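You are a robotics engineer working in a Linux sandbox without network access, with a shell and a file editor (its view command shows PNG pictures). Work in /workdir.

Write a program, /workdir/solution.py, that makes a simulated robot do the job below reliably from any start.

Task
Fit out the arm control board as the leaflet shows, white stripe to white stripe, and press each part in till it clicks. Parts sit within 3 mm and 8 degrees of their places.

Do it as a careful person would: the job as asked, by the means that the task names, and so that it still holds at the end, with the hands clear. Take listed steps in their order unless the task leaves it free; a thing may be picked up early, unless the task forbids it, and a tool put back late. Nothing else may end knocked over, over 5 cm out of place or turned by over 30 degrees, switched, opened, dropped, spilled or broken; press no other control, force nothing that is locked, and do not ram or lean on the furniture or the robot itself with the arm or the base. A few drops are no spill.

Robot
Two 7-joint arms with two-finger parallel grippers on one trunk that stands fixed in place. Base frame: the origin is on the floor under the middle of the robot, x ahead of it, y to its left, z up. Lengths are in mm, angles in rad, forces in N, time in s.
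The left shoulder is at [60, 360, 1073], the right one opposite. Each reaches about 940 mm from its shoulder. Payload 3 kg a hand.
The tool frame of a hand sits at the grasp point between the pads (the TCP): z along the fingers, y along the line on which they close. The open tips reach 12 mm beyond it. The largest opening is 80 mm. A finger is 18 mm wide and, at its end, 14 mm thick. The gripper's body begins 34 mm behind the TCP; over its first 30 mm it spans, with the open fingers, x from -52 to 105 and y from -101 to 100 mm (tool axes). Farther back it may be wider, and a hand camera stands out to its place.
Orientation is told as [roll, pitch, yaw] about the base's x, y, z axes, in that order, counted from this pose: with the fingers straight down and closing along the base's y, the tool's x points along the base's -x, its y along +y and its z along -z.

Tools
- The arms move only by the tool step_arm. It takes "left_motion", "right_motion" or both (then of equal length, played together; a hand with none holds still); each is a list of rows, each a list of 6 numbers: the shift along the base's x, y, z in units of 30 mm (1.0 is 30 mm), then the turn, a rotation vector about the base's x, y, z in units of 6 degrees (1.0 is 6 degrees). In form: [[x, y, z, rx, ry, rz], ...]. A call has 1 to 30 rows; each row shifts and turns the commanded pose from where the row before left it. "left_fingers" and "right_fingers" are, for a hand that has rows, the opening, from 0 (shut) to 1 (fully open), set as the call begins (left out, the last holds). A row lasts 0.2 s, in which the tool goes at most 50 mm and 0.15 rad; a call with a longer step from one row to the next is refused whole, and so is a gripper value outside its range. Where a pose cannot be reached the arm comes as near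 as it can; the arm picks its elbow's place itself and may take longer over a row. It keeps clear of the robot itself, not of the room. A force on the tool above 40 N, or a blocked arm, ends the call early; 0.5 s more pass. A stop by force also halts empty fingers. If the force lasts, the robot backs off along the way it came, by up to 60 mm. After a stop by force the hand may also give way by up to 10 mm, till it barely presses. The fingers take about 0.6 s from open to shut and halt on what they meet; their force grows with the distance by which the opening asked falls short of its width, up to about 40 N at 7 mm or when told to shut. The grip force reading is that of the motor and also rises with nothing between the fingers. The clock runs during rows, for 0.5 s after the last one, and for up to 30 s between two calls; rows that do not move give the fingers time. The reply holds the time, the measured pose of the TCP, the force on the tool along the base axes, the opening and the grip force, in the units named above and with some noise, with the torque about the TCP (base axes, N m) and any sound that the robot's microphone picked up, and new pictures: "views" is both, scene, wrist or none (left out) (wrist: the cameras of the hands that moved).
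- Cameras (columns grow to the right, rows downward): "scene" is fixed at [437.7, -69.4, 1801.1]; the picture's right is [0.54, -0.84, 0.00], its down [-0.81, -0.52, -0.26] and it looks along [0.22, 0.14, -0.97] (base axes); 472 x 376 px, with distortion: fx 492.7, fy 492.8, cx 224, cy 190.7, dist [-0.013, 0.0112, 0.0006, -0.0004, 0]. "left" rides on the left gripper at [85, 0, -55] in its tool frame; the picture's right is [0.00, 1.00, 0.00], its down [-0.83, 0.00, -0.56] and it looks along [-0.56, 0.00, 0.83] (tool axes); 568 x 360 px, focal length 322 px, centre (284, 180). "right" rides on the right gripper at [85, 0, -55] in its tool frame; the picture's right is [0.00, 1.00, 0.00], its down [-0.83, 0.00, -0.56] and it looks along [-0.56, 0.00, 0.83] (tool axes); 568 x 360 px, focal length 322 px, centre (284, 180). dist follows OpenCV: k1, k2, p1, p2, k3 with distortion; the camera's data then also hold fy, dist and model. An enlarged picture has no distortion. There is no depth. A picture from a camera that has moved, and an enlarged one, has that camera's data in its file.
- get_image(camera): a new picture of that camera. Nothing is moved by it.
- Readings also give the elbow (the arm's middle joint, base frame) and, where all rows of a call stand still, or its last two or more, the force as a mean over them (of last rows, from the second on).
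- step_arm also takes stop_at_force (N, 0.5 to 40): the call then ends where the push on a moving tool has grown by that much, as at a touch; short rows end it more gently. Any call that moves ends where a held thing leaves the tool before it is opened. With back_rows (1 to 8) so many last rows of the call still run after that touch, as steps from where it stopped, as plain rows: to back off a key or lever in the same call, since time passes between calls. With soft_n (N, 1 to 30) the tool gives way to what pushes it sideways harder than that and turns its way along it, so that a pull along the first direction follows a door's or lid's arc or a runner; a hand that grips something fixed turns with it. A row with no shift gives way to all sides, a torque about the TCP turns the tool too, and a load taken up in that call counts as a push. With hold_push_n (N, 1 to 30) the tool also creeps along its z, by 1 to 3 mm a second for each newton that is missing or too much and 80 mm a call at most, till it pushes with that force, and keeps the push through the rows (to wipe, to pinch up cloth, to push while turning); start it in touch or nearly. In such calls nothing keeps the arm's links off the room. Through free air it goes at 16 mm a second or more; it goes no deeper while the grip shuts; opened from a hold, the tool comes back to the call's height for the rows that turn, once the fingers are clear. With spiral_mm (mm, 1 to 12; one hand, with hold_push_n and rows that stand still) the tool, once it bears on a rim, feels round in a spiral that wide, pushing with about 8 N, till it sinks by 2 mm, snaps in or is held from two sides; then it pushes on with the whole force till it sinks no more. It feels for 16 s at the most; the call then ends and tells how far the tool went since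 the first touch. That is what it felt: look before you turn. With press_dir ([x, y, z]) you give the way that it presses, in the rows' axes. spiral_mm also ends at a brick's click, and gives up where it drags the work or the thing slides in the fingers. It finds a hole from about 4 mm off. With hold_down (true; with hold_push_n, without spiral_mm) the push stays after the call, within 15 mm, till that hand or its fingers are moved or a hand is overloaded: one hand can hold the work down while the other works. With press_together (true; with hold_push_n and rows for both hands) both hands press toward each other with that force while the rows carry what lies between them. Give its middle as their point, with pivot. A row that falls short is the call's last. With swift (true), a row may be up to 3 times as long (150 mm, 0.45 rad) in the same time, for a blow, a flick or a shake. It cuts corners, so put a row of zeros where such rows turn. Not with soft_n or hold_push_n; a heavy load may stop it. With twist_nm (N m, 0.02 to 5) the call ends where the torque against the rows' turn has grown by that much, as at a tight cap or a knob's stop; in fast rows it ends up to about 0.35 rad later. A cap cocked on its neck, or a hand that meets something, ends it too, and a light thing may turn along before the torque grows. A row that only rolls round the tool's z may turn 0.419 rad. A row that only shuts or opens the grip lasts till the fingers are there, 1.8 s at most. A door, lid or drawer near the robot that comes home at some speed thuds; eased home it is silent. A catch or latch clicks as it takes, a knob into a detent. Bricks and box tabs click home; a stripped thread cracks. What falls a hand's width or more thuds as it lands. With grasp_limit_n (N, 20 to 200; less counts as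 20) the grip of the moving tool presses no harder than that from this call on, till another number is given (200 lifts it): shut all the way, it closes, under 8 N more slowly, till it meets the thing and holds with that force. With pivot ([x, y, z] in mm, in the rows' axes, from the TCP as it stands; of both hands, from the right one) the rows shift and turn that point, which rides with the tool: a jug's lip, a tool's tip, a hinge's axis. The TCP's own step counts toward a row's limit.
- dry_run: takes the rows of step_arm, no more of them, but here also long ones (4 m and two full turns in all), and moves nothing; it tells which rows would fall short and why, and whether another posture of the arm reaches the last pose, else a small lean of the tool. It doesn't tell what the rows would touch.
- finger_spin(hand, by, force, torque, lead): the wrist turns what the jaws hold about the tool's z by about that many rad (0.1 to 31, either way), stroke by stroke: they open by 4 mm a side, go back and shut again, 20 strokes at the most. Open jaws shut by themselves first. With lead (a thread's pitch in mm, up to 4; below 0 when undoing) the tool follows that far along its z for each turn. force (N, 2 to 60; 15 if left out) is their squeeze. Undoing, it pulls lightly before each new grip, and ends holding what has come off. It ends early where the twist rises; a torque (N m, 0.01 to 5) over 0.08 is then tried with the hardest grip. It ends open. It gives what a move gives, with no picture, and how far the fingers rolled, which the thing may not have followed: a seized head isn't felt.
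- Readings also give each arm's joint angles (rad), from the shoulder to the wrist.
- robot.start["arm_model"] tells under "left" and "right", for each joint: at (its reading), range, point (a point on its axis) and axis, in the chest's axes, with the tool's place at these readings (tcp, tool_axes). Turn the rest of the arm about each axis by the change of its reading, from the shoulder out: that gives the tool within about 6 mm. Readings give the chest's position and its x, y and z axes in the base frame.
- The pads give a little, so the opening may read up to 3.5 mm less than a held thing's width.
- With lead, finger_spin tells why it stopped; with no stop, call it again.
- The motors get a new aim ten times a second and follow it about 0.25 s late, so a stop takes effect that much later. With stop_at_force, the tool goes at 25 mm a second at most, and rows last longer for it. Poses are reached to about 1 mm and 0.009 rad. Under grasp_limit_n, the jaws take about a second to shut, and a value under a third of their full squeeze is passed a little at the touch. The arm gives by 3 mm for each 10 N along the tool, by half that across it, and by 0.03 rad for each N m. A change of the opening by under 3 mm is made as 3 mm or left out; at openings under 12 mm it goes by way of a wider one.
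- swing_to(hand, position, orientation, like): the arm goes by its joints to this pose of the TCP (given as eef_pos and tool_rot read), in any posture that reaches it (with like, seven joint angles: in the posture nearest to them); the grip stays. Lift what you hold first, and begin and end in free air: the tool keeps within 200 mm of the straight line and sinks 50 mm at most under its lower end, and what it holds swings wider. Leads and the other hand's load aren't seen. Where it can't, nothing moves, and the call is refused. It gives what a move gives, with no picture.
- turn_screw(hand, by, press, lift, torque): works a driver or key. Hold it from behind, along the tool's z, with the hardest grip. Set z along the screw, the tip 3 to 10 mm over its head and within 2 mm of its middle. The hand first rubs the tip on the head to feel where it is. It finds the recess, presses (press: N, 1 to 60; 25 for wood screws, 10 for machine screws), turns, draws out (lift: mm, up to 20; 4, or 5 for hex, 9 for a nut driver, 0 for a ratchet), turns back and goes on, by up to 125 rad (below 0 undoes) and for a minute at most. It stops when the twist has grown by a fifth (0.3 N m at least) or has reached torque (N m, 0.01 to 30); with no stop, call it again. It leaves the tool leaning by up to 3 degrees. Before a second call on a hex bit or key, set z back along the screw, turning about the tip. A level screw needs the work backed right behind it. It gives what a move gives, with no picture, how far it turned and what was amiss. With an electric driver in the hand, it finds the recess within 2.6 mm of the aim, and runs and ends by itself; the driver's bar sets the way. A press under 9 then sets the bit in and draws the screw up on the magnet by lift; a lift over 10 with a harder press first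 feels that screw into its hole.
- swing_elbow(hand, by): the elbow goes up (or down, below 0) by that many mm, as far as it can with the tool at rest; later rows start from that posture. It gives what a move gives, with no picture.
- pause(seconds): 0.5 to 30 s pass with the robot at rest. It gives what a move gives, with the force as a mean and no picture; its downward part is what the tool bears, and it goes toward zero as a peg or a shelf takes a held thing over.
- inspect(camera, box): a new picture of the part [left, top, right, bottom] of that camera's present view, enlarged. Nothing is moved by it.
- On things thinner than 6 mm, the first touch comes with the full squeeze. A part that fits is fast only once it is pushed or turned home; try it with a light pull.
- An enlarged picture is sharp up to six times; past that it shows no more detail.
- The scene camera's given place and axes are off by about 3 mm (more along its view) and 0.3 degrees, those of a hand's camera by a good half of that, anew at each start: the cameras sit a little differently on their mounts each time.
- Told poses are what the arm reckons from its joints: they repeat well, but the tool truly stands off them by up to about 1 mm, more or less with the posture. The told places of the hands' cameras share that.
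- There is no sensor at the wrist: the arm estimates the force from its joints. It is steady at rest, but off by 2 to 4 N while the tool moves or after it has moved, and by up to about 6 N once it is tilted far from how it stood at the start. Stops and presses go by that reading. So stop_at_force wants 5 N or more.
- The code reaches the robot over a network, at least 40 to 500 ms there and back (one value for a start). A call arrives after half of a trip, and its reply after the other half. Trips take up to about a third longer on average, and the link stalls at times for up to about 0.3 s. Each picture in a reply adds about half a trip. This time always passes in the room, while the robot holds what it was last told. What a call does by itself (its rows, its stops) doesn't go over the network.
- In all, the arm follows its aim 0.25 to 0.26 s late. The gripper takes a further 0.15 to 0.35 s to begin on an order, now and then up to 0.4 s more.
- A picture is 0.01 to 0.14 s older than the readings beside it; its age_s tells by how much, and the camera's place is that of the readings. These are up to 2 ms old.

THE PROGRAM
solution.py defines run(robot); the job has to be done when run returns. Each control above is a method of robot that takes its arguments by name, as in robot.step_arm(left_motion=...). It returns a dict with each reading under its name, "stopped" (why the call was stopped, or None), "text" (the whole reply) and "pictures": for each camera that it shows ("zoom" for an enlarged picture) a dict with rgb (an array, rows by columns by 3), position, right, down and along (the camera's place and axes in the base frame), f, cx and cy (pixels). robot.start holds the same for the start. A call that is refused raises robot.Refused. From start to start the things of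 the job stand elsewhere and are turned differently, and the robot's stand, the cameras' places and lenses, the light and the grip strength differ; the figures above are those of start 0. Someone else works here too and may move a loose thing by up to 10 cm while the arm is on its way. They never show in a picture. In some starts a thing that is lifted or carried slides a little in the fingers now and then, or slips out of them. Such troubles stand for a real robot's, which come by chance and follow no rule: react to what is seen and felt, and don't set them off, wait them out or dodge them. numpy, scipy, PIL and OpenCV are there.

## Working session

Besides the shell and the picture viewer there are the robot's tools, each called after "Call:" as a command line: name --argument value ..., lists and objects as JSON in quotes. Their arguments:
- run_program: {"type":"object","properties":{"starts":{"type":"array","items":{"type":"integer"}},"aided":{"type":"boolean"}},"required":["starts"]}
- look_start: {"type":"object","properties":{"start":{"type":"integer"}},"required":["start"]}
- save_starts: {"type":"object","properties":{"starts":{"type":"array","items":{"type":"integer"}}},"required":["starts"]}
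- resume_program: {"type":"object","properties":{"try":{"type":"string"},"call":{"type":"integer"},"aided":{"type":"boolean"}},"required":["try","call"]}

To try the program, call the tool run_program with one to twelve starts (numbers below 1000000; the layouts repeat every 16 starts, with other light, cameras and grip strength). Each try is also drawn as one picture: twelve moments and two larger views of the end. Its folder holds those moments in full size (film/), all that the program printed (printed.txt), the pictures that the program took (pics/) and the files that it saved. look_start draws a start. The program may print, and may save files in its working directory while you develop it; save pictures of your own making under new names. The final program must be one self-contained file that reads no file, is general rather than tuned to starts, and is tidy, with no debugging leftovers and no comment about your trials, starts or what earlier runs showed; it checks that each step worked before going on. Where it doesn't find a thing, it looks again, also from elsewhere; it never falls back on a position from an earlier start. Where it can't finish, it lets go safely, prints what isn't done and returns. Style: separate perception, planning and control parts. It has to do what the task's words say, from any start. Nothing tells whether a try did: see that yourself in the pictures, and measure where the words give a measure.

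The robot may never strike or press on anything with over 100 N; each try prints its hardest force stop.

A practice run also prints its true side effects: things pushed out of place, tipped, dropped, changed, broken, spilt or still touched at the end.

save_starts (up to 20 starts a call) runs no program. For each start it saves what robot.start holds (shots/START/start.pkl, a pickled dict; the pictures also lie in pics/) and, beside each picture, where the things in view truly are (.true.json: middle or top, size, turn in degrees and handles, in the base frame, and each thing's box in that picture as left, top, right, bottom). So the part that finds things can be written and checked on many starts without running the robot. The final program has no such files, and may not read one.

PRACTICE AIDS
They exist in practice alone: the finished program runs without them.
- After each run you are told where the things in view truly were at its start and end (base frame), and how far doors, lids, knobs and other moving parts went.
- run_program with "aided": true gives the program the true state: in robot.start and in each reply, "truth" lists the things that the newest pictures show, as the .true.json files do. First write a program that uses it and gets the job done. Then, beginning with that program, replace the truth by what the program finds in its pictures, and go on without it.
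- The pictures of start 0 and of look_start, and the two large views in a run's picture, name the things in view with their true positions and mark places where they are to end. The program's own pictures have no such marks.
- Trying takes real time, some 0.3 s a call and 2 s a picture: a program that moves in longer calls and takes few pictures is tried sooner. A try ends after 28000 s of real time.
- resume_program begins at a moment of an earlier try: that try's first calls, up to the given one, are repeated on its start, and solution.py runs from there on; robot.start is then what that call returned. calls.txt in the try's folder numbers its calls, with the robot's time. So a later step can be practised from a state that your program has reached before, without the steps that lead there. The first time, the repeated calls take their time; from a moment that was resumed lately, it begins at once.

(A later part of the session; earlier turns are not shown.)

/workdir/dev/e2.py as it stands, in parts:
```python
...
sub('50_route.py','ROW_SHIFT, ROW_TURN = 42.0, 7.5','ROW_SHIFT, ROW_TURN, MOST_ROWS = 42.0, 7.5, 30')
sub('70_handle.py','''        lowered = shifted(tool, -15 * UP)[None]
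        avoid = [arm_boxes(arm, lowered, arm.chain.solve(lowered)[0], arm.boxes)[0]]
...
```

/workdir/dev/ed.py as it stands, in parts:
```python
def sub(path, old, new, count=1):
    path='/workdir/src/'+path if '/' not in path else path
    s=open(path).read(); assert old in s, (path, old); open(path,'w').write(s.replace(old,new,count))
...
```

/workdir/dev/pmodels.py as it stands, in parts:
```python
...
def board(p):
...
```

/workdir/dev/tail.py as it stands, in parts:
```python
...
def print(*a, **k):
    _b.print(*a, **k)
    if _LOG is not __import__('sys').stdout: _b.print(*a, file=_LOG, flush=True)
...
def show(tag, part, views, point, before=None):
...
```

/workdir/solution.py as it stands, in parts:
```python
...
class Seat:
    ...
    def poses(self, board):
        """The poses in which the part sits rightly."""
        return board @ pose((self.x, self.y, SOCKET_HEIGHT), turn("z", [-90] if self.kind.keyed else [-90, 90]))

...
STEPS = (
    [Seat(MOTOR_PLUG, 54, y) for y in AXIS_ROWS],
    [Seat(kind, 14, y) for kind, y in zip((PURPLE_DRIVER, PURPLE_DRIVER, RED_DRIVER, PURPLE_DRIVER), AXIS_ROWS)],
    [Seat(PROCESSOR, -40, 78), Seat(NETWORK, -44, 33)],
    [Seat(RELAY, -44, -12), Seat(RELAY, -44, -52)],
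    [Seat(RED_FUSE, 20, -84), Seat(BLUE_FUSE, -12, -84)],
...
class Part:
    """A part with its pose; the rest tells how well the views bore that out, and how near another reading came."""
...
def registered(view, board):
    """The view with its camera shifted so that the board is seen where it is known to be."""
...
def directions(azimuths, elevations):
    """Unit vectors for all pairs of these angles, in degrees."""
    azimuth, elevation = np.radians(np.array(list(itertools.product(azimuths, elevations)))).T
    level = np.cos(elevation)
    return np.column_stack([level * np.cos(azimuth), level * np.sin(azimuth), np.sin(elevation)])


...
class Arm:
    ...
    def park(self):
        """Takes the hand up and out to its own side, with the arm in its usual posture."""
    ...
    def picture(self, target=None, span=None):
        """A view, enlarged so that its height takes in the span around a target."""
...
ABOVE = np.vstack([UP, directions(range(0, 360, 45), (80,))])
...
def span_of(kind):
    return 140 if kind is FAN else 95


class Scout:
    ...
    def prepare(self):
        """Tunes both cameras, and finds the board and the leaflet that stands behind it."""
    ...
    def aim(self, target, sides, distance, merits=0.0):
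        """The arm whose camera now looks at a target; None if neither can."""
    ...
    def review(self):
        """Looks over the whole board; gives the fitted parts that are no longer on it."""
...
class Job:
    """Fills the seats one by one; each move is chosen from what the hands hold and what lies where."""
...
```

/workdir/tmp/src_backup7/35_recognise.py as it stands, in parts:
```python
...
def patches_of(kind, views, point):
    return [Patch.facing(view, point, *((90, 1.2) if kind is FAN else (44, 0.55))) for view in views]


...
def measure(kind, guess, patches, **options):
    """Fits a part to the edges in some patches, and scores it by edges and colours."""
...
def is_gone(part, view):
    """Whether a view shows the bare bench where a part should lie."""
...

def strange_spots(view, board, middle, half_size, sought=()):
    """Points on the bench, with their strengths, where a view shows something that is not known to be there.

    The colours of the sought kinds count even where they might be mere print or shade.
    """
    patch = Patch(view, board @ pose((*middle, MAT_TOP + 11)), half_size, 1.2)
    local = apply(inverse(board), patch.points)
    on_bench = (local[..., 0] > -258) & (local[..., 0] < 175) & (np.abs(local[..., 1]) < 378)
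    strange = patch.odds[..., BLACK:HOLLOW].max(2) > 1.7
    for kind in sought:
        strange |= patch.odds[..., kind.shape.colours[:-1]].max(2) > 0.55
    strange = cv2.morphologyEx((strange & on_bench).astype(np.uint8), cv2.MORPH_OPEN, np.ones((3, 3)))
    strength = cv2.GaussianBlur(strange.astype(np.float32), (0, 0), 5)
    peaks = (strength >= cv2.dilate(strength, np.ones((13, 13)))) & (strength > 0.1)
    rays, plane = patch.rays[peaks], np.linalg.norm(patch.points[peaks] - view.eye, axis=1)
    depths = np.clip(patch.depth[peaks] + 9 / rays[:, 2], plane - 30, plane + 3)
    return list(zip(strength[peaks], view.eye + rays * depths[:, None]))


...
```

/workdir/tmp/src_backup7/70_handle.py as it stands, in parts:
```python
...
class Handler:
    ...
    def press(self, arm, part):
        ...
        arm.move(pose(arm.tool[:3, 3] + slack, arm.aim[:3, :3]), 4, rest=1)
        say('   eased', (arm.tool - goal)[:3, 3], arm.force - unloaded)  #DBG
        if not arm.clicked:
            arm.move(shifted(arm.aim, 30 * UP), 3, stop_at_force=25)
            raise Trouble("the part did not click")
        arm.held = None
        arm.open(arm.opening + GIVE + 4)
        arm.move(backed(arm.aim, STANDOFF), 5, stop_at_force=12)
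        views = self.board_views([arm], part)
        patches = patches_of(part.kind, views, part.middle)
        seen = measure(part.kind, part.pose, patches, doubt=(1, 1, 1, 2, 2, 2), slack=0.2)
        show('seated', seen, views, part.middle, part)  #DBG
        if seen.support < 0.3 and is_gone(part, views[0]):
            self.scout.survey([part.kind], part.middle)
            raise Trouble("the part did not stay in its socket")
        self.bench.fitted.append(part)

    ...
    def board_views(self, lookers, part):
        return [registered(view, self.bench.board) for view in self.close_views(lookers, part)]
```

```bash
cd /workdir; cat src/00_head.py src/25_kit.py; cat src/57_plan.py
```

```text
"""Fit out the arm control board.

The parts lie strewn about, mostly on their sides.  Each one is measured with a hand camera,
picked up, passed from hand to hand until it is held from its top, and pressed into its socket.

Sections: geometry, models, perception, planning, control, the job.
Lengths are in mm.  A pose is a 4 x 4 matrix; poses are in the base frame unless named otherwise.
"""
import copy
import itertools
from contextlib import suppress
from dataclasses import dataclass, field, replace
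from functools import cache, cached_property

import cv2
import numpy as np
from scipy.spatial import ConvexHull
from scipy.spatial.transform import Rotation, Slerp



def pair(offset):
    return -offset, offset


def prong(colour, x, width, thickness, taper):
    return colour, block(around(x, width), thickness, (-PIN_LENGTH, 0), taper=taper)


def motor_plug():
    solids = [(GREEN, block(22, 10, (0, 15), bevel=0.6)),
              prong(GREEN, -4.6, 9.2, 5, (0.8, 0.8, 1.5)), prong(GREEN, 6.7, 5, 5, (0.8, 0.8, 1.5))]
    for x in (np.arange(4) - 1.5) * 5.05:
        solids += [(MOSS, block(around(x, 3.5), (5, 5.05), (6, 10.5))), (SILVER, disc(x, 0, 1.95, (15, 15.15), 8))]
    return solids


def carrier(colour, width, length, row, pins):
    """A small circuit board on two rows of pins, with its white stripe."""
    solids = [(colour, block(width, length, (2.5, 4.1))),
              (WHITE, block(width - 0.2, (0.1 - length / 2, 4.1 - length / 2), (4.1, 4.2)))]
    for x in pair(row):
        solids.append((BLACK, block(around(x, 2.5), pins * 2.54, (0, 2.5))))
        solids += [(GOLD, block(around(x, 0.85), around(y, 0.85), (-PIN_LENGTH, 5)))
                   for y in (np.arange(pins) - (pins - 1) / 2) * 2.54]
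    return solids


def driver(colour):
    fins = [(colour, block(around(x, 1.4), (-5, 9), (7, 16))) for x in (np.arange(5) - 2) * 2.9]
    return carrier(colour, 16, 23, 6.35, 8) + [(colour, block(13, (-5, 9), (4.1, 7)))] + fins


def relay():
    blades = [prong(SILVER, x, 1.3, 8, (0.35, 0.35, 1.5)) for x in pair(6)]
    return [(NAVY, block(19, 15.4, (0, 16), bevel=0.6))] + blades


def fuse(colour):
    blades = [prong(SILVER, x, 5.1, 0.8, (0.25, 0.25, 1.5)) for x in pair(4.75)]
    return [(colour, block(18.9, 4.4, (0, 10.4), bevel=0.4)), (colour, block(19, 5.4, (10.4, 13), bevel=0.4))] + blades


def fan():
    solids = [(BLACK, block(86, 40, (22, 24.6), corner=2.6)), (BLACK, block(40, 40, (24.6, 34.7), corner=2.6))]
    for x in pair(40):
        solids += [(BLACK, block(around(x, 5.8), 19.8, (0, 22))), prong(BLACK, x, 3, 14, (0.65, 0.65, 1.5))]
    return solids + [(SILVER, disc(x, y, 2, (34.7, 35.1), 8)) for x in pair(16) for y in pair(16)]


def arming_plug():
    round_ = np.arange(6) * np.pi / 3
    wire = 4.9 + 1.8 * np.cos(round_)
    rings = [np.column_stack([wire * np.cos(a), 1.8 * np.sin(round_), 18 + wire * np.sin(a)])
             for a in np.linspace(-0.5, np.pi + 0.5, 8)]
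    return [(YELLOW, block(20, 10.1, (0, 16.1), bevel=1.1)), prong(YELLOW, -4, 7.4, 6.1, (0.8, 0.8, 1.6)),
            prong(YELLOW, 5.8, 4.1, 4.1, (0.8, 0.8, 1.6))] + [(RED, np.vstack(two)) for two in zip(rings, rings[1:])]


@dataclass(eq=False)
class Kind:
    """A kind of part.  Its frame lies under its body: pins down, stripe toward -y, wide prong toward -x.

    hull: boxes that enclose it.  grips: boxes that the pads may squeeze, each with the axes on which they may.
    """
    name: str
    solids: list
    colour: int
    hull: list
    grips: list
    keyed: bool = True

    @cached_property
    def shape(self):
        return Shape(self.solids)

    @cached_property
    def boxes(self):
        return Boxes.from_limits(self.hull)


def module(name, solids, colour, width, length, row, pins, top):
    board = (*pair(width / 2), *pair(length / 2), 2.5, 4.1)
    rows = [(*around(x, 2.5), *pair(pins * 1.27), 0, 2.5) for x in pair(row)]
    rows += [(*around(x, 1), *pair(pins * 1.27 - 0.8), -PIN_LENGTH, 0) for x in pair(row)]
    return Kind(name, solids, colour, [top, board] + rows, [(top, "xy"), (board, "xy")])


def canned(name, colour, width, length, row, pins, can):
    solids = carrier(colour, width, length, row, pins) + [(SILVER, block(13, can, (4.1, 10), bevel=0.4))]
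    return module(name, solids, colour, width, length, row, pins, (-6.5, 6.5, *can, 4.1, 10))


def plain(name, solids, colour, body, others, keyed=True):
    return Kind(name, solids, colour, [body] + others, [(body, "xy")], keyed)


PIN_LENGTH = 6.0
HEAT_SINK = (-6.5, 6.5, -5, 9, 4.1, 16)
FUSE_BODY, FUSE_BLADES = (-9.5, 9.5, -2.6, 2.6, 0, 13), [(-7.3, 7.3, -0.5, 0.5, -6, 0)]
FAN_BODY, FAN_PLATE = (-20, 20, -20, 20, 22, 35), (-43, 43, -20, 20, 22, 24.6)
FAN_LEGS = [(*around(x, 6), -10, 10, 0, 22) for x in pair(40)]

MOTOR_PLUG = plain("motor plug", motor_plug(), GREEN, (-11, 11, -5, 5, 0, 15), [(-9.2, 9.2, -2.5, 2.5, -6, 0)])
PURPLE_DRIVER = module("purple stepper driver", driver(PURPLE), PURPLE, 16, 23, 6.35, 8, HEAT_SINK)
RED_DRIVER = module("red stepper driver", driver(RED), RED, 16, 23, 6.35, 8, HEAT_SINK)
NETWORK = canned("network module", TEAL, 20, 30, 7.62, 8, (-1.1, 11.9))
PROCESSOR = canned("processor module", BLACK, 23, 42, 8.89, 14, (-7.1, 18.1))
RELAY = plain("relay", relay(), NAVY, (-9.5, 9.5, -7.7, 7.7, 0, 16), [(-6.7, 6.7, -4, 4, -6, 0)], keyed=False)
RED_FUSE = plain("10 A fuse", fuse(RED), RED, FUSE_BODY, FUSE_BLADES, keyed=False)
BLUE_FUSE = plain("15 A fuse", fuse(CYAN), CYAN, FUSE_BODY, FUSE_BLADES, keyed=False)
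FAN = Kind("fan", fan(), BLACK,
           [FAN_BODY, FAN_PLATE] + FAN_LEGS + [(*around(x, 3), -7, 7, -6, 0) for x in pair(40)],
           [(FAN_BODY, "xyz")] + [(leg, "xy") for leg in FAN_LEGS], keyed=False)
ARMING_PLUG = plain("arming plug", arming_plug(), YELLOW, (-10, 10, -5, 5, 0, 16),
                    [(-7.7, 7.9, -3, 3, -6, 0), (-6.7, 6.7, -1.8, 1.8, 16, 24.7)])
KINDS = (MOTOR_PLUG, PURPLE_DRIVER, RED_DRIVER, NETWORK, PROCESSOR, RELAY, RED_FUSE, BLUE_FUSE, FAN, ARMING_PLUG)

# The board's frame lies in the middle of its top face: x away from the robot, y to the left.
SOCKET_HEIGHT = 6.8
PLATE_TOP, FOAM_TOP, MAT_TOP, TABLE_TOP = -11.7, -6.0, -20.0, -22.0
AXIS_ROWS = (78, 38, -2, -42)
FOAM_PADS = [(-163, 110, 143.8, 260, MAT_TOP, FOAM_TOP), (-163, 110, -260, -143.8, MAT_TOP, FOAM_TOP),
             (-177.6, -141.8, -55.7, 55.7, MAT_TOP, FOAM_TOP)]
PAD_MIDDLE = 203.0
CIRCUIT_LIMITS = (-70, 70, -105, 105, -1.6, 0)
PLATE_LIMITS = (-85.3, 85.3, -121.2, 121.2, MAT_TOP, PLATE_TOP)
MAT_LIMITS = (-230, 135, -300, 300, TABLE_TOP - 30, MAT_TOP)
TABLE_LIMITS = (-250, 450, -900, 900, TABLE_TOP - 120, TABLE_TOP)
SURFACES = Boxes.from_limits([TABLE_LIMITS, MAT_LIMITS, PLATE_LIMITS, CIRCUIT_LIMITS, *FOAM_PADS])


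def sockets():
    """Colour and limits of each socket."""
    rows = [(GREEN, 54, y, 9, 22.6) for y in AXIS_ROWS]
    rows += [(BLACK, 14, y + side, 24.2, 5.3) for y in AXIS_ROWS for side in pair(6.35)]
    rows += [(BLACK, -40, 78 + side, 39.5, 5.3) for side in pair(8.89)]
    rows += [(BLACK, -44, 33 + side, 24.2, 5.3) for side in pair(7.62)]
    rows += [(BLACK, -44, y + side, 12, 5.2) for y in (-12, -52) for side in pair(6)]
    rows += [(WHITE, 14, y, 18, 7) for y in (58, -22)] + [(WHITE, x, -84, 5.2, 18.7) for x in (20, -12)]
    rows += [(YELLOW, 54, -80, 10.2, 11.4), (YELLOW, 54, -89.8, 8.2, 8.2)]
    return [(colour, (*around(x, depth), *around(y, width), 0, SOCKET_HEIGHT)) for colour, x, y, depth, width in rows]


def board_solids():
    stripes = [(-2.5, y, 18) for y in AXIS_ROWS] + [(-63.8, 78, 23), (-61.8, 33, 20)]
    solids = [slab(LACQUER, CIRCUIT_LIMITS), slab(STEEL, PLATE_LIMITS)]
    solids += [(WHITE, block(around(x, 4), around(y, width), (0, 0.1))) for x, y, width in stripes]
    for colour, limits in sockets():
        solids.append(slab(colour, limits))
        if colour in (BLACK, WHITE):
            solids.append(slab(HOLLOW, np.add(limits, (0.75, -0.75, 0.75, -0.75, SOCKET_HEIGHT - 0.1, 0.02))))
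    return solids


def slab(colour, limits):
    return colour, block(*np.reshape(limits, (3, 2)))


BOARD = Shape(board_solids(), spacing=1.5)
PADS = Shape([slab(FOAM, limits) for limits in FOAM_PADS], spacing=4)
STUD = PRINT, disc(114, -280, 7, (MAT_TOP, MAT_TOP + 2))
GROUND = Shape([slab(MAT, MAT_LIMITS), slab(TABLE, TABLE_LIMITS), STUD], spacing=100)

# The leaflet's frame lies in the middle of its lower edge, z up its slope.
# Its dark drawings are given as (y, z, width, height).
LEAFLET_LEAN = 30.0
LEAFLET_LIMITS = (0, 150, -212, 212, 0, 308)
LEAFLET = Shape([slab(PRINT, (0, 3, *LEAFLET_LIMITS[2:]))], spacing=100)
DRAWINGS = ((152, 231, 74, 50), (100, 55, 92, 62), (-102, 48, 96, 67))


@dataclass(eq=False)
class Seat:
    kind: Kind
    x: float
    y: float

    def poses(self, board):
        """The poses in which the part sits rightly."""
        return board @ pose((self.x, self.y, SOCKET_HEIGHT), turn("z", [-90] if self.kind.keyed else [-90, 90]))

    def __str__(self):
        return f"{self.kind.name} at ({self.x}, {self.y}) on the board"


# The leaflet's steps, in their order.
STEPS = (
    [Seat(MOTOR_PLUG, 54, y) for y in AXIS_ROWS],
    [Seat(kind, 14, y) for kind, y in zip((PURPLE_DRIVER, PURPLE_DRIVER, RED_DRIVER, PURPLE_DRIVER), AXIS_ROWS)],
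    [Seat(PROCESSOR, -40, 78), Seat(NETWORK, -44, 33)],
    [Seat(RELAY, -44, -12), Seat(RELAY, -44, -52)],
    [Seat(RED_FUSE, 20, -84), Seat(BLUE_FUSE, -12, -84)],
    [Seat(FAN, 14, 18)],
    [Seat(ARMING_PLUG, 54, -84)],
)


# Room that the hand needs beyond a part's seat, and how far from the table's edge a part is carried.
RESERVE, EDGE_BERTH = 1.2, 125.0


def openness(points, sides, bodies):
    """For each side, the share of the points that the bodies do not hide from there."""
    origins, rays = np.repeat(points, len(sides), 0), np.tile(sides, (len(points), 1))
    hidden = np.zeros(len(rays), bool)
    for shape, frame in bodies:
        hidden |= shape.cast(apply(inverse(frame), origins), rays @ frame[:3, :3])[0] < 250
    return 1 - hidden.reshape(len(points), -1).mean(0)


def novelty(target, sides, eyes):
    """For each side, the sine of its angle with the nearest line of sight that was used already."""
    return np.linalg.norm(np.cross(sides[:, None], unit(np.array(eyes) - target)), axis=2).min(1)


def remoteness(tools, tool):
    """How far each of some poses lies from one pose; four degrees count as a millimetre."""
    cosine = ((tools[:, :3, :3] * tool[:3, :3]).sum((1, 2)) - 1) / 2
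    return np.linalg.norm(tools[:, :3, 3] - tool[:3, 3], axis=1) + np.degrees(np.arccos(cosine.clip(-1, 1))) / 4


def shunning(grasps, failures):
    """The grasps, at a higher cost where they are like those that failed."""
    return grasps.charged(sum((1.5 * (remoteness(grasps.tools, tool) < 7) for tool in failures), 0.0))


def grasp_of(arm):
    """The grasp in which an arm holds its part, as one row."""
    tool, grasps = inverse(arm.held.pose), grasps_of(arm.held.kind)
    off = remoteness(grasps.tools, tool) + (np.abs(grasps.width - arm.opening - GIVE) - 2).clip(0)
    grasp = replace(grasps[[off.argmin()]], tools=tool[None])
    return grasp if off.min() < 6 else replace(grasp, width=np.array([arm.opening + GIVE]), lever=np.array([99.0]))


def plan_presses(arm, seat, bench, failures):
    """The grasps with which an arm can fill a seat."""
    poses = shifted(seat.poses(bench.board), -RESERVE * UP)
    return pressing_grasps(arm, shunning(grasps_of(seat.kind), failures), poses, bench.obstacles())


def plan_press(arm, seat, bench, failures):
    """The pose in which an arm can press the part that it holds into a seat; None if its grasp does not allow it."""
    grasp, best = shunning(grasp_of(arm), failures), (9.0, None)
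    for frame in seat.poses(bench.board):
        usable = pressing_grasps(arm, grasp, [shifted(frame, 0.3 * UP)], bench.obstacles())
        if len(usable) and usable.cost[0] < best[0]:
            best = usable.cost[0], frame
    return best[1]


@dataclass
class Fetch:
    """A part to pick up, and how; aside tells that it is only to be laid elsewhere."""
    arm: "Arm"
    part: Part
    grasp: Grasps
    cost: float
    aside: bool = False


def is_pinned(part, bench):
    """Whether another loose part lies over this one."""
    raised = part.kind.boxes.placed(shifted(part.pose, np.arange(0, 40, 4)[:, None] * UP))
    clear = [gaps(raised, other.boxes, 1).min(1) for other in bench.loose if other is not part]
    return any(gap.min() < min(gap[0], 0) - 2 for gap in clear)


def plan_fetch(seat, parts, arms, bench, failures, ceiling):
    """The best way to pick up one of these parts so that it gets to the seat with one hand-over at most."""
    presses = {arm: plan_presses(arm, seat, bench, failures) for arm in arms}
    grasps = shunning(grasps_of(seat.kind), failures)
    options = [(arm, part, picking_grasps(arm, part, grasps, bench.obstacles([part])))
               for part in parts if not is_pinned(part, bench) for arm in arms]
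    options = sorted((option for option in options if len(option[2])), key=lambda option: option[2].cost[0])
    plan = None
    for arm, part, picks in options:
        _, ours, theirs = np.intersect1d(picks.number, presses[arm].number, return_indices=True)
        direct = picks[ours].charged(presses[arm].cost[theirs])
        if len(direct) and direct.cost[0] < ceiling:
            plan, ceiling = Fetch(arm, part, direct[0], direct.cost[0]), direct.cost[0]
    for arm, part, picks in options:
        if ceiling > 3.5 and len(presses[arm.other]):
            passing = plan_pass(arm, arm.other, picks, presses[arm.other], bench, ceiling - 0.5)
            if passing and passing.cost + 0.5 < ceiling:
                plan, ceiling = Fetch(arm, part, passing.give, passing.cost + 0.5), passing.cost + 0.5
    return plan


def plan_removal(parts, arms, bench, failures, ceiling, leeway=0):
    """The best way to pick up the first of these parts that can be picked up at all, to lay it elsewhere."""
    for part in parts:
        if is_pinned(part, bench):
            continue
        obstacles, plans = bench.obstacles([part]).grown(-leeway), []
        for grasps, arm in itertools.product((grasps_of(part.kind), pinches_of(part)), arms):
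            picks = picking_grasps(arm, part, shunning(grasps, failures), obstacles)
            if len(picks) and picks.cost[0] < ceiling:
                plans.append(Fetch(arm, part, picks[0], picks.cost[0], aside=True))
        if plans:
            return min(plans, key=lambda plan: plan.cost)
    return None


def plan_clearing(parts, arms, bench, failures):
    """Any way to pick up one of these parts, at need with fingers that may brush the things around it."""
    return next(filter(None, (plan_removal(parts, arms, bench, failures, 30, leeway) for leeway in range(4))), None)


def parts_near(parts, bench, reach):
    """The other loose parts that come within reach of these and do not lie free, nearest first."""
    boxes = Boxes.join([part.boxes for part in parts])
    apart = {other: gaps(other.boxes, boxes, reach).min() for other in bench.loose if other not in parts}
    return sorted((other for other in apart if apart[other] < reach and not bench.lies_free(other)), key=apart.get)


def plan_next_pick(seat, arms, bench, failures):
    """What to pick up next for a seat: its part, or what blocks or may hide it; None if nothing can be."""
    seated = Part(seat.kind, seat.poses(bench.board)[0])
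    on_board = [part for part in parts_near([seated], bench, 25) if part.middle[2] > bench.board[2, 3]]
    if on_board:
        return plan_clearing(on_board + parts_near(on_board, bench, 60), arms, bench, failures)
    parts = [part for part in bench.loose if part.kind is seat.kind]
    if not parts:
        covers = [part for part in bench.loose if part.kind is FAN and not bench.lies_free(part)]
        return plan_clearing(covers, arms, bench, failures)
    for ceiling in (7, 14):
        plan = (plan_fetch(seat, parts, arms, bench, failures, ceiling)
                or plan_removal([part for part in parts if not bench.lies_free(part)], arms, bench, failures, ceiling)
                or plan_removal(parts_near(parts, bench, 4 * ceiling), arms, bench, failures, ceiling))
        if plan:
            return plan
    return plan_clearing(parts_near([seated], bench, 100) + parts, arms, bench, failures)


def plan_lift(arm, obstacles):
    """Two poses by which an arm lifts what it has just grasped, with the least rubbing on the things around."""
    tool, obstacles = arm.aim, obstacles.near(arm.aim[:3, 3], 250)
    sideways = directions(range(0, 360, 45), (0,))
    ways = []
    for nudge, way in itertools.product([0 * UP, *(4 * sideways), *(9 * sideways)], (UP, -tool[:3, 2])):
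        first = shifted(tool, nudge + 1.5 * UP)
        probes = shifted(first, np.array([0, 3, 6, 10, 15, 21, 28, 36])[:, None] * way)
        rubbing = (-gaps(arm.boxes.placed(probes), obstacles, 1).min(1) - 1).clip(0).max()
        ways.append((rubbing + 0.15 * np.linalg.norm(nudge), first, shifted(first, STANDOFF * way)))
    return min(ways, key=lambda way: way[0])[1:]


def plan_draw_in(arm, bench):
    """The pose that brings a lifted part in from the table's edge, as far as the way is free."""
    inside = apply(inverse(bench.board), arm.aim[:3, 3])[0] - TABLE_LIMITS[0]
    tools = shifted(arm.aim, np.arange(0, max(EDGE_BERTH - inside, 1), 10)[:, None] * bench.board[:3, 0])
    joints, room = arm.chain.solve(tools)
    free = (room > 0.04) & (gaps(arm_boxes(arm, tools, joints, arm.boxes), arm.obstacles(), 20).min(1) > 12)
    return tools[free[1:].cumprod().sum()]


def wiggle(tool, centre):
    """Rows of poses that work a part round a small circle and twist it to and fro, to find the mouth of its socket."""
    angles = np.linspace(0, 3 * np.pi, 13)[1:]
    shifts = 2.5 * np.column_stack([np.cos(angles), np.sin(angles), 0 * angles])
    twists = turn("z", 2 * np.sin(angles * 4 / 3))
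    return np.concatenate([pose(centre + shifts - twists @ centre, twists) @ tool, tool[None]])


def plan_put_down(arm, bench):
    """Tool poses, best first, at which the held part lies about flat on a free spot that both arms reach."""
    shape, held = arm.held.body
    spots = apply(bench.board, [(x, y, FOAM_TOP) for x in range(-115, 70, 20) for y in pair(PAD_MIDDLE)])
    reach = np.max([np.linalg.norm((spots - each.chain.points[0])[:, :2], axis=1) for each in (arm, arm.other)], 0)
    room = np.min([np.linalg.norm(spots - part.middle, axis=1) - part.kind.shape.radius for part in bench.loose]
                  + [np.full(len(spots), 200)], 0) - shape.radius
    costs = (reach - 600).clip(0) / 80 + (60 - room).clip(0) / 8
    spots, costs = spots[np.argsort(costs)[:6]], np.sort(costs)[:6]
    leans = np.array(list(itertools.product(range(-45, 46, 5), repeat=2)))
    rotations = Rotation.from_euler("XY", leans, degrees=True).as_matrix() @ DOWNWARD
    middle = apply(held, shape.middle)
    lowest = np.vstack([apply(held, shape.corners), finger_shape(round(arm.opening + 10)).corners]) - middle
    heights = -(lowest @ rotations[:, 2].T).min(0)
    tumble = heights / 2.5 + (lean(rotations) / 40) ** 2
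    tools, total = [], []
    for index, yaw in itertools.product(np.argsort(tumble)[[0, 3, 10]], range(0, 360, 30)):
        rotation = turn("z", yaw) @ rotations[index]
        tools.append(pose(spots + (heights[index] + 0.5) * UP - rotation @ middle, rotation))
        total.append(costs + tumble[index])
    tools, obstacles = np.concatenate(tools), bench.obstacles()
    total = (np.concatenate(total) + strain(arm, tools, obstacles) + 0.002 * remoteness(tools, arm.tool)
             + crowding(hand_boxes(arm.opening + 10).placed(shifted(tools, 1.5 * UP)), obstacles))
    return tools[np.argsort(total)[:np.isfinite(total).sum()]]
```

```bash
cd /workdir/dev; cat > /tmp/e.py <<'EOF'
from ed import sub
sub('35_recognise.py', '''def strange_spots(view,''', '''def has_left(part, view):
    """Whether a close view shows neither the edges nor the colours of a part in its socket."""
    patches = patches_of(part.kind, [view], part.middle)
    seen = measure(part.kind, part.pose, patches, doubt=(1, 1, 1, 2, 2, 2), slack=0.2)
    show('seated', seen, [view], part.middle, part)  #DBG
    return seen.support < 0.3 and is_gone(part, view)


def strange_spots(view,''')
sub('70_handle.py', '''        views = self.board_views([arm], part)
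        patches = patches_of(part.kind, views, part.middle)
        seen = measure(part.kind, part.pose, patches, doubt=(1, 1, 1, 2, 2, 2), slack=0.2)
        show('seated', seen, views, part.middle, part)  #DBG
        if seen.support < 0.3 and is_gone(part, views[0]):
''', '''        if has_left(part, *self.board_views([arm], part)):
''')
EOF
PYTHONPATH=.:$PYTHONPATH python /tmp/e.py; cd ..; python dev/build.py final && python dev/lint.py; diff solution.py tmp/final_v7.py; tail -12 runs/041_start100/calls.txt | cut -c1-200; cat dev/build.py; cat dev/lib.py | head -40
```

```text
2498 lines
unused def run
undefined x top
undefined leg top
undefined limits top
undefined y top
undefined kind top
[]
1064,1070d1063
< def has_left(part, view):
<     """Whether a close view shows neither the edges nor the colours of a part in its socket."""
<     patches = patches_of(part.kind, [view], part.middle)
<     seen = measure(part.kind, part.pose, patches, doubt=(1, 1, 1, 2, 2, 2), slack=0.2)
<     return seen.support < 0.3 and is_gone(part, view)
< 
< 
2123,2129c2116,2117
<         if arm is None:
<             return []
<         arm.open(WIDEST)
<         whole = arm.picture(middle, 260)
<         doubted = [part for part in bench.fitted if is_gone(part, whole.among(bench.bodies([part])))]
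<         close = [arm.picture(part.middle, span_of(part.kind)).among(bench.bodies([part])) for part in doubted]
<         return [part for part, view in zip(doubted, close) if has_left(part, registered(view, bench.board))]
---
>         view = arm and arm.picture(middle, 240)
>         return [part for part in bench.fitted if view and is_gone(part, view.among(bench.bodies([part])))]
2383c2371,2374
<         if has_left(part, *self.board_views([arm], part)):
---
>         views = self.board_views([arm], part)
>         patches = patches_of(part.kind, views, part.middle)
>         seen = measure(part.kind, part.pose, patches, doubt=(1, 1, 1, 2, 2, 2), slack=0.2)
>         if seen.support < 0.3 and is_gone(part, views[0]):
1152 2181.4 s step_arm
1153 2183.4 s step_arm
1154 2185.1 s step_arm
1155 2186.7 s step_arm
1156 2189.6 s step_arm
1157 2190.0 s inspect
1158 2190.9 s dry_run
1159 2193.4 s step_arm
1160 2193.7 s inspect
1161 2194.4 s dry_run
1162 2199.3 s step_arm
1163 2201.6 s swing_to
import sys,glob
src=''.join(open(f).read() for f in sorted(glob.glob('/workdir/src/*.py')))
if sys.argv[1]=='final':
    src=''.join(l for l in src.splitlines(True) if '#DBG' not in l)
    import re; src=re.sub(r'\n{4,}','\n\n\n',src)
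else:
    resume=next((a for a in sys.argv[2:] if a.endswith('.pkl')),None)
    src+=open('/workdir/dev/tail.py').read()+f'\nRESUME={resume and "/workdir/"+resume!r}\n'+''.join(open('/workdir/dev/'+a).read() for a in sys.argv[2:] if a.endswith('.py'))
compile(src,'solution.py','exec'); open('/workdir/solution.py','w').write(src); print(len(src.splitlines()),'lines')
import glob,pickle,time,sys,os
for _f in sorted(glob.glob('/workdir/src/*.py')):
    exec(compile(open(_f).read(),_f,'exec'),globals())
np.set_printoptions(precision=2,suppress=True,linewidth=170)
def campose(p): return pose(p['position'],Rotation.from_matrix(np.array([p['right'],p['down'],p['along']]).T).as_matrix())
def overlay(view,shape,frame,sc=1.0,col=(0,255,255),im=None,reach=.7):
    if im is None: im=cv2.resize(view.rgb[...,::-1].copy(),None,fx=sc,fy=sc,interpolation=cv2.INTER_CUBIC if sc>1 else cv2.INTER_AREA)
    s=Scan(view,shape,frame,reach,4000)
    if len(s.index):
        _,g,t=s.match(frame,np.zeros(3),1.5*s.step)
        for (u,v),w in zip((view.project(s.points)+.5)*sc,t):
            if 0<=u<im.shape[1] and 0<=v<im.shape[0]:
                cv2.circle(im,(int((u-.5)*16),int((v-.5)*16)),10,col if w>.4 else (0,0,255),-1,cv2.LINE_8,4)
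    return im
def sheet(ims,cols,out):
    h=max(i.shape[0] for i in ims);w=max(i.shape[1] for i in ims)
    W=np.zeros(((len(ims)+cols-1)//cols*h,cols*w,3),np.uint8)
    for k,i in enumerate(ims): W[k//cols*h:k//cols*h+i.shape[0],k%cols*w:k%cols*w+i.shape[1]]=i
    cv2.imwrite(out,W)
```

```bash
cd /workdir; cp solution.py tmp/final_v8.py; rm -rf tmp/src_backup8; cp -r src tmp/src_backup8; cat >> solution.py <<'EOF'


def run(robot):
    job = Job(robot)
    job.scout.prepare()
    job.bench.fitted = [Part(seat.kind, seat.poses(job.bench.board)[0]) for step in STEPS for seat in step]
    print([part.kind.name for part in job.scout.review()])
    for arm in job.arms:
        arm.park()
EOF
```

```text
(no output)
```

Call:
run_program --starts '[100]'

```text
start 100: the program ran to its end; ended at 56 s after 44 calls; force stops 0; side effects: none; picture: runs/042_start100/film.png
truly, at the start (base frame, mm): stepper driver middle [748.0, 14.0, 750.0], turned 36.0 degrees; motor plug middle [771.0, 120.0, 747.0], turned -106.0 degrees; stepper driver middle [558.0, -56.0, 756.0], turned 23.0 degrees; motor plug middle [726.0, 112.0, 752.0], turned -23.0 degrees; stepper driver middle [542.0, -101.0, 750.0], turned 153.0 degrees; motor plug middle [735.0, 264.0, 747.0], turned 142.0 degrees; stepper driver middle [428.0, -59.0, 750.0], turned -147.0 degrees; motor plug middle [535.0, 28.0, 747.0], turned -95.0 degrees; arming plug middle [753.0, -124.0, 747.0], turned -20.0 degrees; blade fuse middle [510.0, -130.0, 744.0], turned -78.0 degrees; blade fuse middle [437.0, -255.0, 744.0], turned 79.0 degrees; plug-in relay middle [472.0, -128.0, 750.0], turned 161.0 degrees; plug-in relay middle [728.0, -70.0, 758.0], turned -80.0 degrees; processor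 module middle [630.0, -322.0, 749.0], turned -31.0 degrees; network module middle [589.0, 120.0, 752.0], turned 75.0 degrees; cooling fan middle [446.0, 88.0, 762.0], turned 167.0 degrees
truly, at the end (base frame, mm): stepper driver middle [748.0, 14.0, 750.0], turned 36.0 degrees; motor plug middle [771.0, 120.0, 747.0], turned -106.0 degrees; stepper driver middle [558.0, -56.0, 756.0], turned 23.0 degrees; motor plug middle [726.0, 112.0, 752.0], turned -23.0 degrees; stepper driver middle [542.0, -101.0, 750.0], turned 153.0 degrees; motor plug middle [735.0, 264.0, 747.0], turned 142.0 degrees; stepper driver middle [428.0, -59.0, 750.0], turned -147.0 degrees; motor plug middle [535.0, 28.0, 747.0], turned -95.0 degrees; arming plug middle [753.0, -124.0, 747.0], turned -20.0 degrees; blade fuse middle [510.0, -130.0, 744.0], turned -78.0 degrees; blade fuse middle [437.0, -255.0, 744.0], turned 79.0 degrees; plug-in relay middle [472.0, -128.0, 750.0], turned 161.0 degrees; plug-in relay middle [728.0, -70.0, 758.0], turned -80.0 degrees; processor module middle [630.0, -322.0, 749.0], turned -31.0 degrees; network module middle [589.0, 120.0, 752.0], turned 75.0 degrees; cooling fan middle [446.0, 88.0, 762.0], turned 167.0 degrees
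['purple stepper driver', 'purple stepper driver', 'relay', 'relay', '10 A fuse', '15 A fuse', 'fan']
```

```bash
cd /workdir; cp tmp/final_v8.py solution.py; ls -t dev/*.py | head -5; ls -t /tmp/*.py | head -5; cat dev/tail.py; grep -h "seated" runs/03[0-6]_*/printed.txt | head -20; grep -l seated runs/*/printed.txt | wc -l; ls runs/042_start100/pics | tail -30
```

```text
dev/ends.py
dev/pic2call.py
dev/t3.py
dev/mc.py
dev/poses.py
/tmp/e.py
/tmp/t4.py
/tmp/t3.py
/tmp/e3.py
/tmp/e2.py


# ---- development wrapper ----
import time as _time, pickle as _pickle, os as _os, io as _io, traceback as _tb, re as _re
np.set_printoptions(precision=1, suppress=True, linewidth=200)
_S = dict(n=0, t0=_time.time(), truth=None, shown=0, tt=0.0, calltime=0.0)
import builtins as _b, resource as _res
_LOG = open('log.txt', 'a') if not globals().get('OFFLINE') else __import__('sys').stdout
def say(*a):
    _b.print(f"[{_S['n']} {_time.time()-_S['t0']:.0f}s]", *(f'{x:.2f}' if isinstance(x, (float, np.floating)) else x for x in a), flush=True, file=_LOG)
def print(*a, **k):
    _b.print(*a, **k)
    if _LOG is not __import__('sys').stdout: _b.print(*a, file=_LOG, flush=True)
def _final(job):
    try:
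        b = job.bench.board[:3, 3]; arm = job.scout.aim(b, ABOVE, 260, ABOVE[:, 2] // 1)
        v = arm.picture(b, 235); x, y = np.meshgrid(np.arange(80, -80, -.4), np.arange(115, -115, -.4), indexing='ij')
        cv2.imwrite('dbg/final.jpg', cv2.remap(v.rgb[..., ::-1], v.project(apply(job.bench.board, np.stack([x, y, 0 * x + 12], -1))).astype(np.float32), None, cv2.INTER_CUBIC))
        _pickle.dump((job.bench.board, _S['truth']), open('dbg/final.pkl', 'wb'))
    except Exception as e: say('no final', e)
def _truth_off(part):
    T = [t for t in _S['truth'] or [] if max(t['size']) < 100]
    if not T: return ''
    t = min(T, key=lambda t: np.linalg.norm(t['centre'] - part.middle))
    return f"| true {t['name'][:8]} {part.middle - t['centre']} tilt {np.degrees(np.arccos(part.pose[2,2].clip(-1,1))):.0f}/{t.get('tilt')}"
def show(tag, part, views, point, before=None):
    _S['shown'] += 1; ims = []
    for v in views:
        im = v.rgb[..., ::-1].copy()
        if part is not None:
            s = Scan(v, part.kind.shape, part.pose, .7, 4000)
            if len(s.index):
                t = s.match(part.pose, np.zeros(3), 1.5 * s.step)[2]
                for (u, w), q in zip(v.project(s.points), t):
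                    if 0 <= u < im.shape[1] and 0 <= w < im.shape[0]: cv2.circle(im, (int(u*16), int(w*16)), 10, (0,255,255) if q > .4 else (0,0,255), -1, cv2.LINE_8, 4)
        ims.append(im)
    _os.makedirs('dbg', exist_ok=True); cv2.imwrite(f"dbg/{_S['n']:04d}_{tag}.jpg", np.hstack(ims), [cv2.IMWRITE_JPEG_QUALITY, 85])
    if part is None: return say(tag, 'none at', point)
    d = '' if before is None else f'moved {part.middle - before.middle} {difference(part.pose, before.pose)[1]:.0f}deg'
    say(tag, len(views), part.kind.name[:10], part.middle, f'sc {part.score:.0f} sup {part.support:.2f} like {part.likeness:.2f} riv {part.rival:.2f}', d, _truth_off(part))
_NAMED = {**{'k%d' % i: k for i, k in enumerate(KINDS)}, **{'s%d' % i: s for i, s in enumerate(sum(STEPS, []))}, 'BOARD': BOARD, 'PADS': PADS, 'GROUND': GROUND, 'LEAFLET': LEAFLET}
_SAVED = {}
class _P(_pickle.Pickler):
    def persistent_id(s, o):
        for n, x in _NAMED.items():
            if o is x: return n
        if isinstance(o, _Robot): return 'robot'
        if isinstance(o, View):
            if id(o) not in _SAVED:
                name = _os.path.abspath(f'ck/v{len(_SAVED)}.pkl'); _SAVED[id(o)] = (name, o)
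                _pickle.dump(dict(rgb=cv2.imencode('.png', o.rgb)[1], f=o.focal, cx=o.centre[0]+.5, cy=o.centre[1]+.5, camera=o.camera, gains=o.gains, screens=[(next((n for n, x in _NAMED.items() if sh is x or sh is getattr(x, 'shape', None)), None), fr) for sh, fr in o.screens], ground=[fr for _, fr in o.ground]), open(name, 'wb'))
            return 'view:' + _SAVED[id(o)][0]
        if isinstance(o, type) and globals().get(o.__name__) is o: return 'cls:' + o.__name__
class _U(_pickle.Unpickler):
    def persistent_load(s, n):
        if n == 'robot': return _S.get('robot')
        if n.startswith('cls:'): return globals()[n[4:]]
        if n.startswith('view:'):
            d = _pickle.load(open(n[5:], 'rb')); d['rgb'] = cv2.imdecode(d['rgb'], 1)
            return View(d, d['camera'], d['gains'], [(getattr(_NAMED[k], 'shape', _NAMED[k]), fr) for k, fr in d['screens'] if k], [(GROUND, fr) for fr in d['ground']])
        return _NAMED[n]
def _plain(o, skip=()): return {k: v for k, v in vars(o).items() if k not in skip}
def checkpoint(job):
    _os.makedirs('ck', exist_ok=True)
    pp = lambda p: p and dict(vars(p))
    st = dict(board=job.bench.board, leaflet=job.bench.leaflet, loose=[pp(p) for p in job.bench.loose], fitted=[pp(p) for p in job.bench.fitted],
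              arms=[dict(_plain(a, ('robot', 'bench', 'other', 'chain', 'held', 'lens', 'reading')), held=pp(a.held)) for a in job.arms],
              reading={k: v for k, v in job.arms[0].reading.items() if k != 'pictures'}, job=_plain(job, ('bench', 'arms', 'scout', 'handler')), start=_S['start'], n=_S['n'])
    with open(f"ck/{_S['n']}.pkl", 'wb') as f: _P(f).dump(st)
def restore(path, robot):
    st = _U(open(path, 'rb')).load(); robot.start = _S['start'] = st['start']; job = Job(robot); b = job.bench
    b.board, b.leaflet, b.loose, b.fitted = st['board'], st['leaflet'], [Part(**p) for p in st['loose']], [Part(**p) for p in st['fitted']]
    for a, d in zip(job.arms, st['arms']): d.pop('rest', 0); vars(a).update(d); a.held = d['held'] and Part(**d['held']); a.reading = st['reading']
    vars(job).update(st['job']); _S['n'] = 0; say('restored', path)
    return job
class _Robot:
    def __init__(s, r): s.r = r; s.start = r.start; s.Refused = r.Refused
    def __getattr__(s, n):
        def f(**k):
            t = _time.time(); r = getattr(s.r, n)(**k); _S['n'] += 1; _S['calltime'] += _time.time() - t
            if r.get('truth'): _S['truth'] = r['truth']
            odd = [l for l in r['text'].split('\n') if l and ('out of reach' in l or not _re.match(r'(time_s|left|right|chest|truth)', l))] if n == 'step_arm' else []
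            odd = [o for o in odd if not o.startswith('stops so far')]
            if n == 'dry_run' and 'short' in r['text']: say('  dry', r['text'][:5], r['text'].split('(', 1)[-1][:110])
            if r['stopped'] or odd: say('  >>', r['stopped'] and r['stopped'].split('; the commanded')[0], '|', ' / '.join(o for o in odd if o != r['stopped'])[:300])
            return r
        return f
_run = run
def run(robot):
    robot = _S['robot'] = _Robot(robot); _S['t0'] = _time.time()
    if 'arm_model' in robot.start:
        _S['start'] = dict(robot.start, pictures={k: dict(p, rgb=np.zeros(p['rgb'].shape[:2] + (0,))) for k, p in robot.start['pictures'].items()})
    try:
        if RESUME:
            job = restore(RESUME, robot); job.scout.prepare = lambda: None; sv = job.scout.survey
            job.scout.survey = lambda *a, **k: None if k.get('rounds') == 2 and not a else sv(*a, **k)
            try: job.work()
            except Trouble as t: print('Stopped', t)
            job.finish()
        else: _run(robot)
    except SystemExit: pass
    except Exception: print(_tb.format_exc())
    say('END calltime', _S['calltime'], 'cpu', _time.process_time(), 'MB', _res.getrusage(0).ru_maxrss // 1024)
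2
024_zoom.json
024_zoom.png
027_left.json
027_left.png
031_left.json
031_left.png
034_left.json
034_left.png
038_zoom.json
038_zoom.png
039_zoom.json
039_zoom.png
040_zoom.json
040_zoom.png
042_zoom.json
042_zoom.png
043_zoom.json
043_zoom.png
044_zoom.json
044_zoom.png
045_zoom.json
045_zoom.png
046_zoom.json
046_zoom.png
047_zoom.json
047_zoom.png
048_zoom.json
048_zoom.png
049_zoom.json
049_zoom.png
```

```bash
cd /workdir; grep -h " seated " runs/*/log.txt | python -c "
import sys,re,collections,numpy as np
D=collections.defaultdict(list)
for l in sys.stdin:
    m=re.search(r'seated \d (.*?) \[.*sc (-?\d+) sup ([\d.]+) like ([\d.]+)',l)
    if m: D[m[1]].append([float(x) for x in m.groups()[1:]])
np.set_printoptions(precision=2,suppress=True,linewidth=200)
for k,v in D.items():
    v=np.array(v); print(k,len(v),'sup',np.percentile(v[:,1],[0,2,10,50]),'like',np.percentile(v[:,2],[0,2,10,50]),'sc',np.percentile(v[:,0],[0,2,10,50]))
"; cat /tmp/t4.py; cat dev/fake.py | head -40
```

```text
motor plug 204 sup [0.65 0.69 0.71 0.75] like [0.54 0.6  0.67 0.81] sc [393.   463.78 558.   602.  ]
purple ste 146 sup [0.63 0.63 0.67 0.7 ] like [0.67 0.69 0.71 0.77] sc [1188.  1236.8 1308.5 1428. ]
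red steppe 50 sup [0.66 0.66 0.67 0.7 ] like [0.67 0.67 0.69 0.76] sc [1255.   1267.74 1289.   1554.  ]
processor  46 sup [0.7  0.7  0.72 0.76] like [0.75 0.8  0.83 0.85] sc [1089.  1110.6 1174.5 1310. ]
network mo 47 sup [0.66 0.67 0.68 0.72] like [0.74 0.75 0.76 0.8 ] sc [ 712.    735.92  900.8  1113.  ]
relay 90 sup [0.6  0.64 0.66 0.7 ] like [0.47 0.5  0.54 0.58] sc [ 922.   1005.14 1066.   1223.5 ]
10 A fuse 45 sup [0.69 0.69 0.7  0.72] like [0.6  0.61 0.68 0.72] sc [494.   499.28 514.4  542.  ]
15 A fuse 44 sup [0.51 0.62 0.65 0.68] like [0.32 0.48 0.6  0.67] sc [183.  367.9 433.2 473.5]
fan 42 sup [0.73 0.73 0.75 0.77] like [0.84 0.86 0.9  0.93] sc [2189.  2287.4 2598.3 3241.5]
arming plu 42 sup [0.59 0.59 0.61 0.7 ] like [0.86 0.86 0.86 0.88] sc [514.   523.84 540.2  623.  ]
from lib import *
import json
def load(f):
    d=json.load(open(f[:-4]+'.json')); d['rgb']=cv2.imread(f)[...,::-1].copy(); return d
B={96:(695,35),97:(695,35),98:(595,35),99:(545,35),100:(645,-15),101:(695,85),102:(595,35),103:(645,85),105:(595,-65)}
for n,(bx,by) in B.items():
    fs=sorted(glob.glob(f'/workdir/runs/041_start{n}/pics/*.png'),key=lambda f:int(os.path.basename(f).split('_')[0]))
    p=load(fs[-1]); cam=campose(p)
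    mount=pose((85,0,-55),Rotation.from_matrix(np.array([[0,1,0],[-.83,0,-.56],[-.56,0,.83]]).T).as_matrix())
    tool=cam@inverse(mount); board=pose((bx,by,762))
    gains=white_balance(p['rgb'])
    v=View(p,cam,gains,[],[(GROUND,board)])
    board=fit(BOARD,board,[v],(6,3,1.5),(5,5,.1,.02,.02,1),slack=.1).pose
    op=max(range(12,42,2),key=lambda o:fit(finger_shape(o),tool,[v],(1.5,.8),(1,1,1,.1,.1,.1),slack=.02).support)
    v.screens=[(hand_shape(op),tool),(BOARD,board),(PADS,board)]
    parts=[Part(s.kind,s.poses(board)[0]) for st in STEPS for s in st]
    out=[]
    for q in parts:
        w=v.among([o.body for o in parts if o is not q])
        pa=Patch.facing(w,q.middle,q.kind.shape.radius+2,1.0); o=pa.odds[pa.covered(*q.body)]
        out.append(f"{len(o)}:{o.mean() if len(o) else 0:.1f}{'!' if is_gone(q,w) else ''}")
    print(n,op,*out)
from lib import *
class Fake:
    def __init__(s,n=0): s.start=pickle.load(open(f'/workdir/shots/{n}/start.pkl','rb'))
def arms(n=0,bench=None):
    bench=bench or Bench(); r=Fake(n); L,R=Arm(r,'left',bench),Arm(r,'right',bench); L.other=R; R.other=L; return L,R
```

```bash
cd /workdir; cp tmp/final_v8.py solution.py; cat >> solution.py <<'EOF'


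def run(robot):
    job = Job(robot)
    scout, bench = job.scout, job.bench
    scout.prepare()
    parts = [Part(seat.kind, seat.poses(bench.board)[0]) for step in STEPS for seat in step]
    def tell(part, view):
        seen = measure(part.kind, part.pose, patches_of(part.kind, [view], part.middle), doubt=(1, 1, 1, 2, 2, 2), slack=0.2)
        return f"{seen.support:.2f}/{seen.likeness:.2f}/{seen.score:.0f}{'!' * bool(is_gone(part, view))}"
    arm = scout.aim(bench.board[:3, 3], ABOVE, 280, ABOVE[:, 2] // 1)
    whole = registered(arm.picture(bench.board[:3, 3], 260), bench.board)
    print('whole', *[tell(part, whole) for part in parts])
    print('zoom', *[tell(part, registered(arm.picture(part.middle, span_of(part.kind)), bench.board)) for part in parts])
    out = []
    for part in parts:
        arm = scout.aim(part.middle, directions(range(0, 360, 45), (58,)), 150)
        out.append(tell(part, *job.handler.board_views([arm], part)) if arm else '-')
    print('near', *out)
    for arm in job.arms:
        arm.park()
EOF
```

```text
(no output)
```

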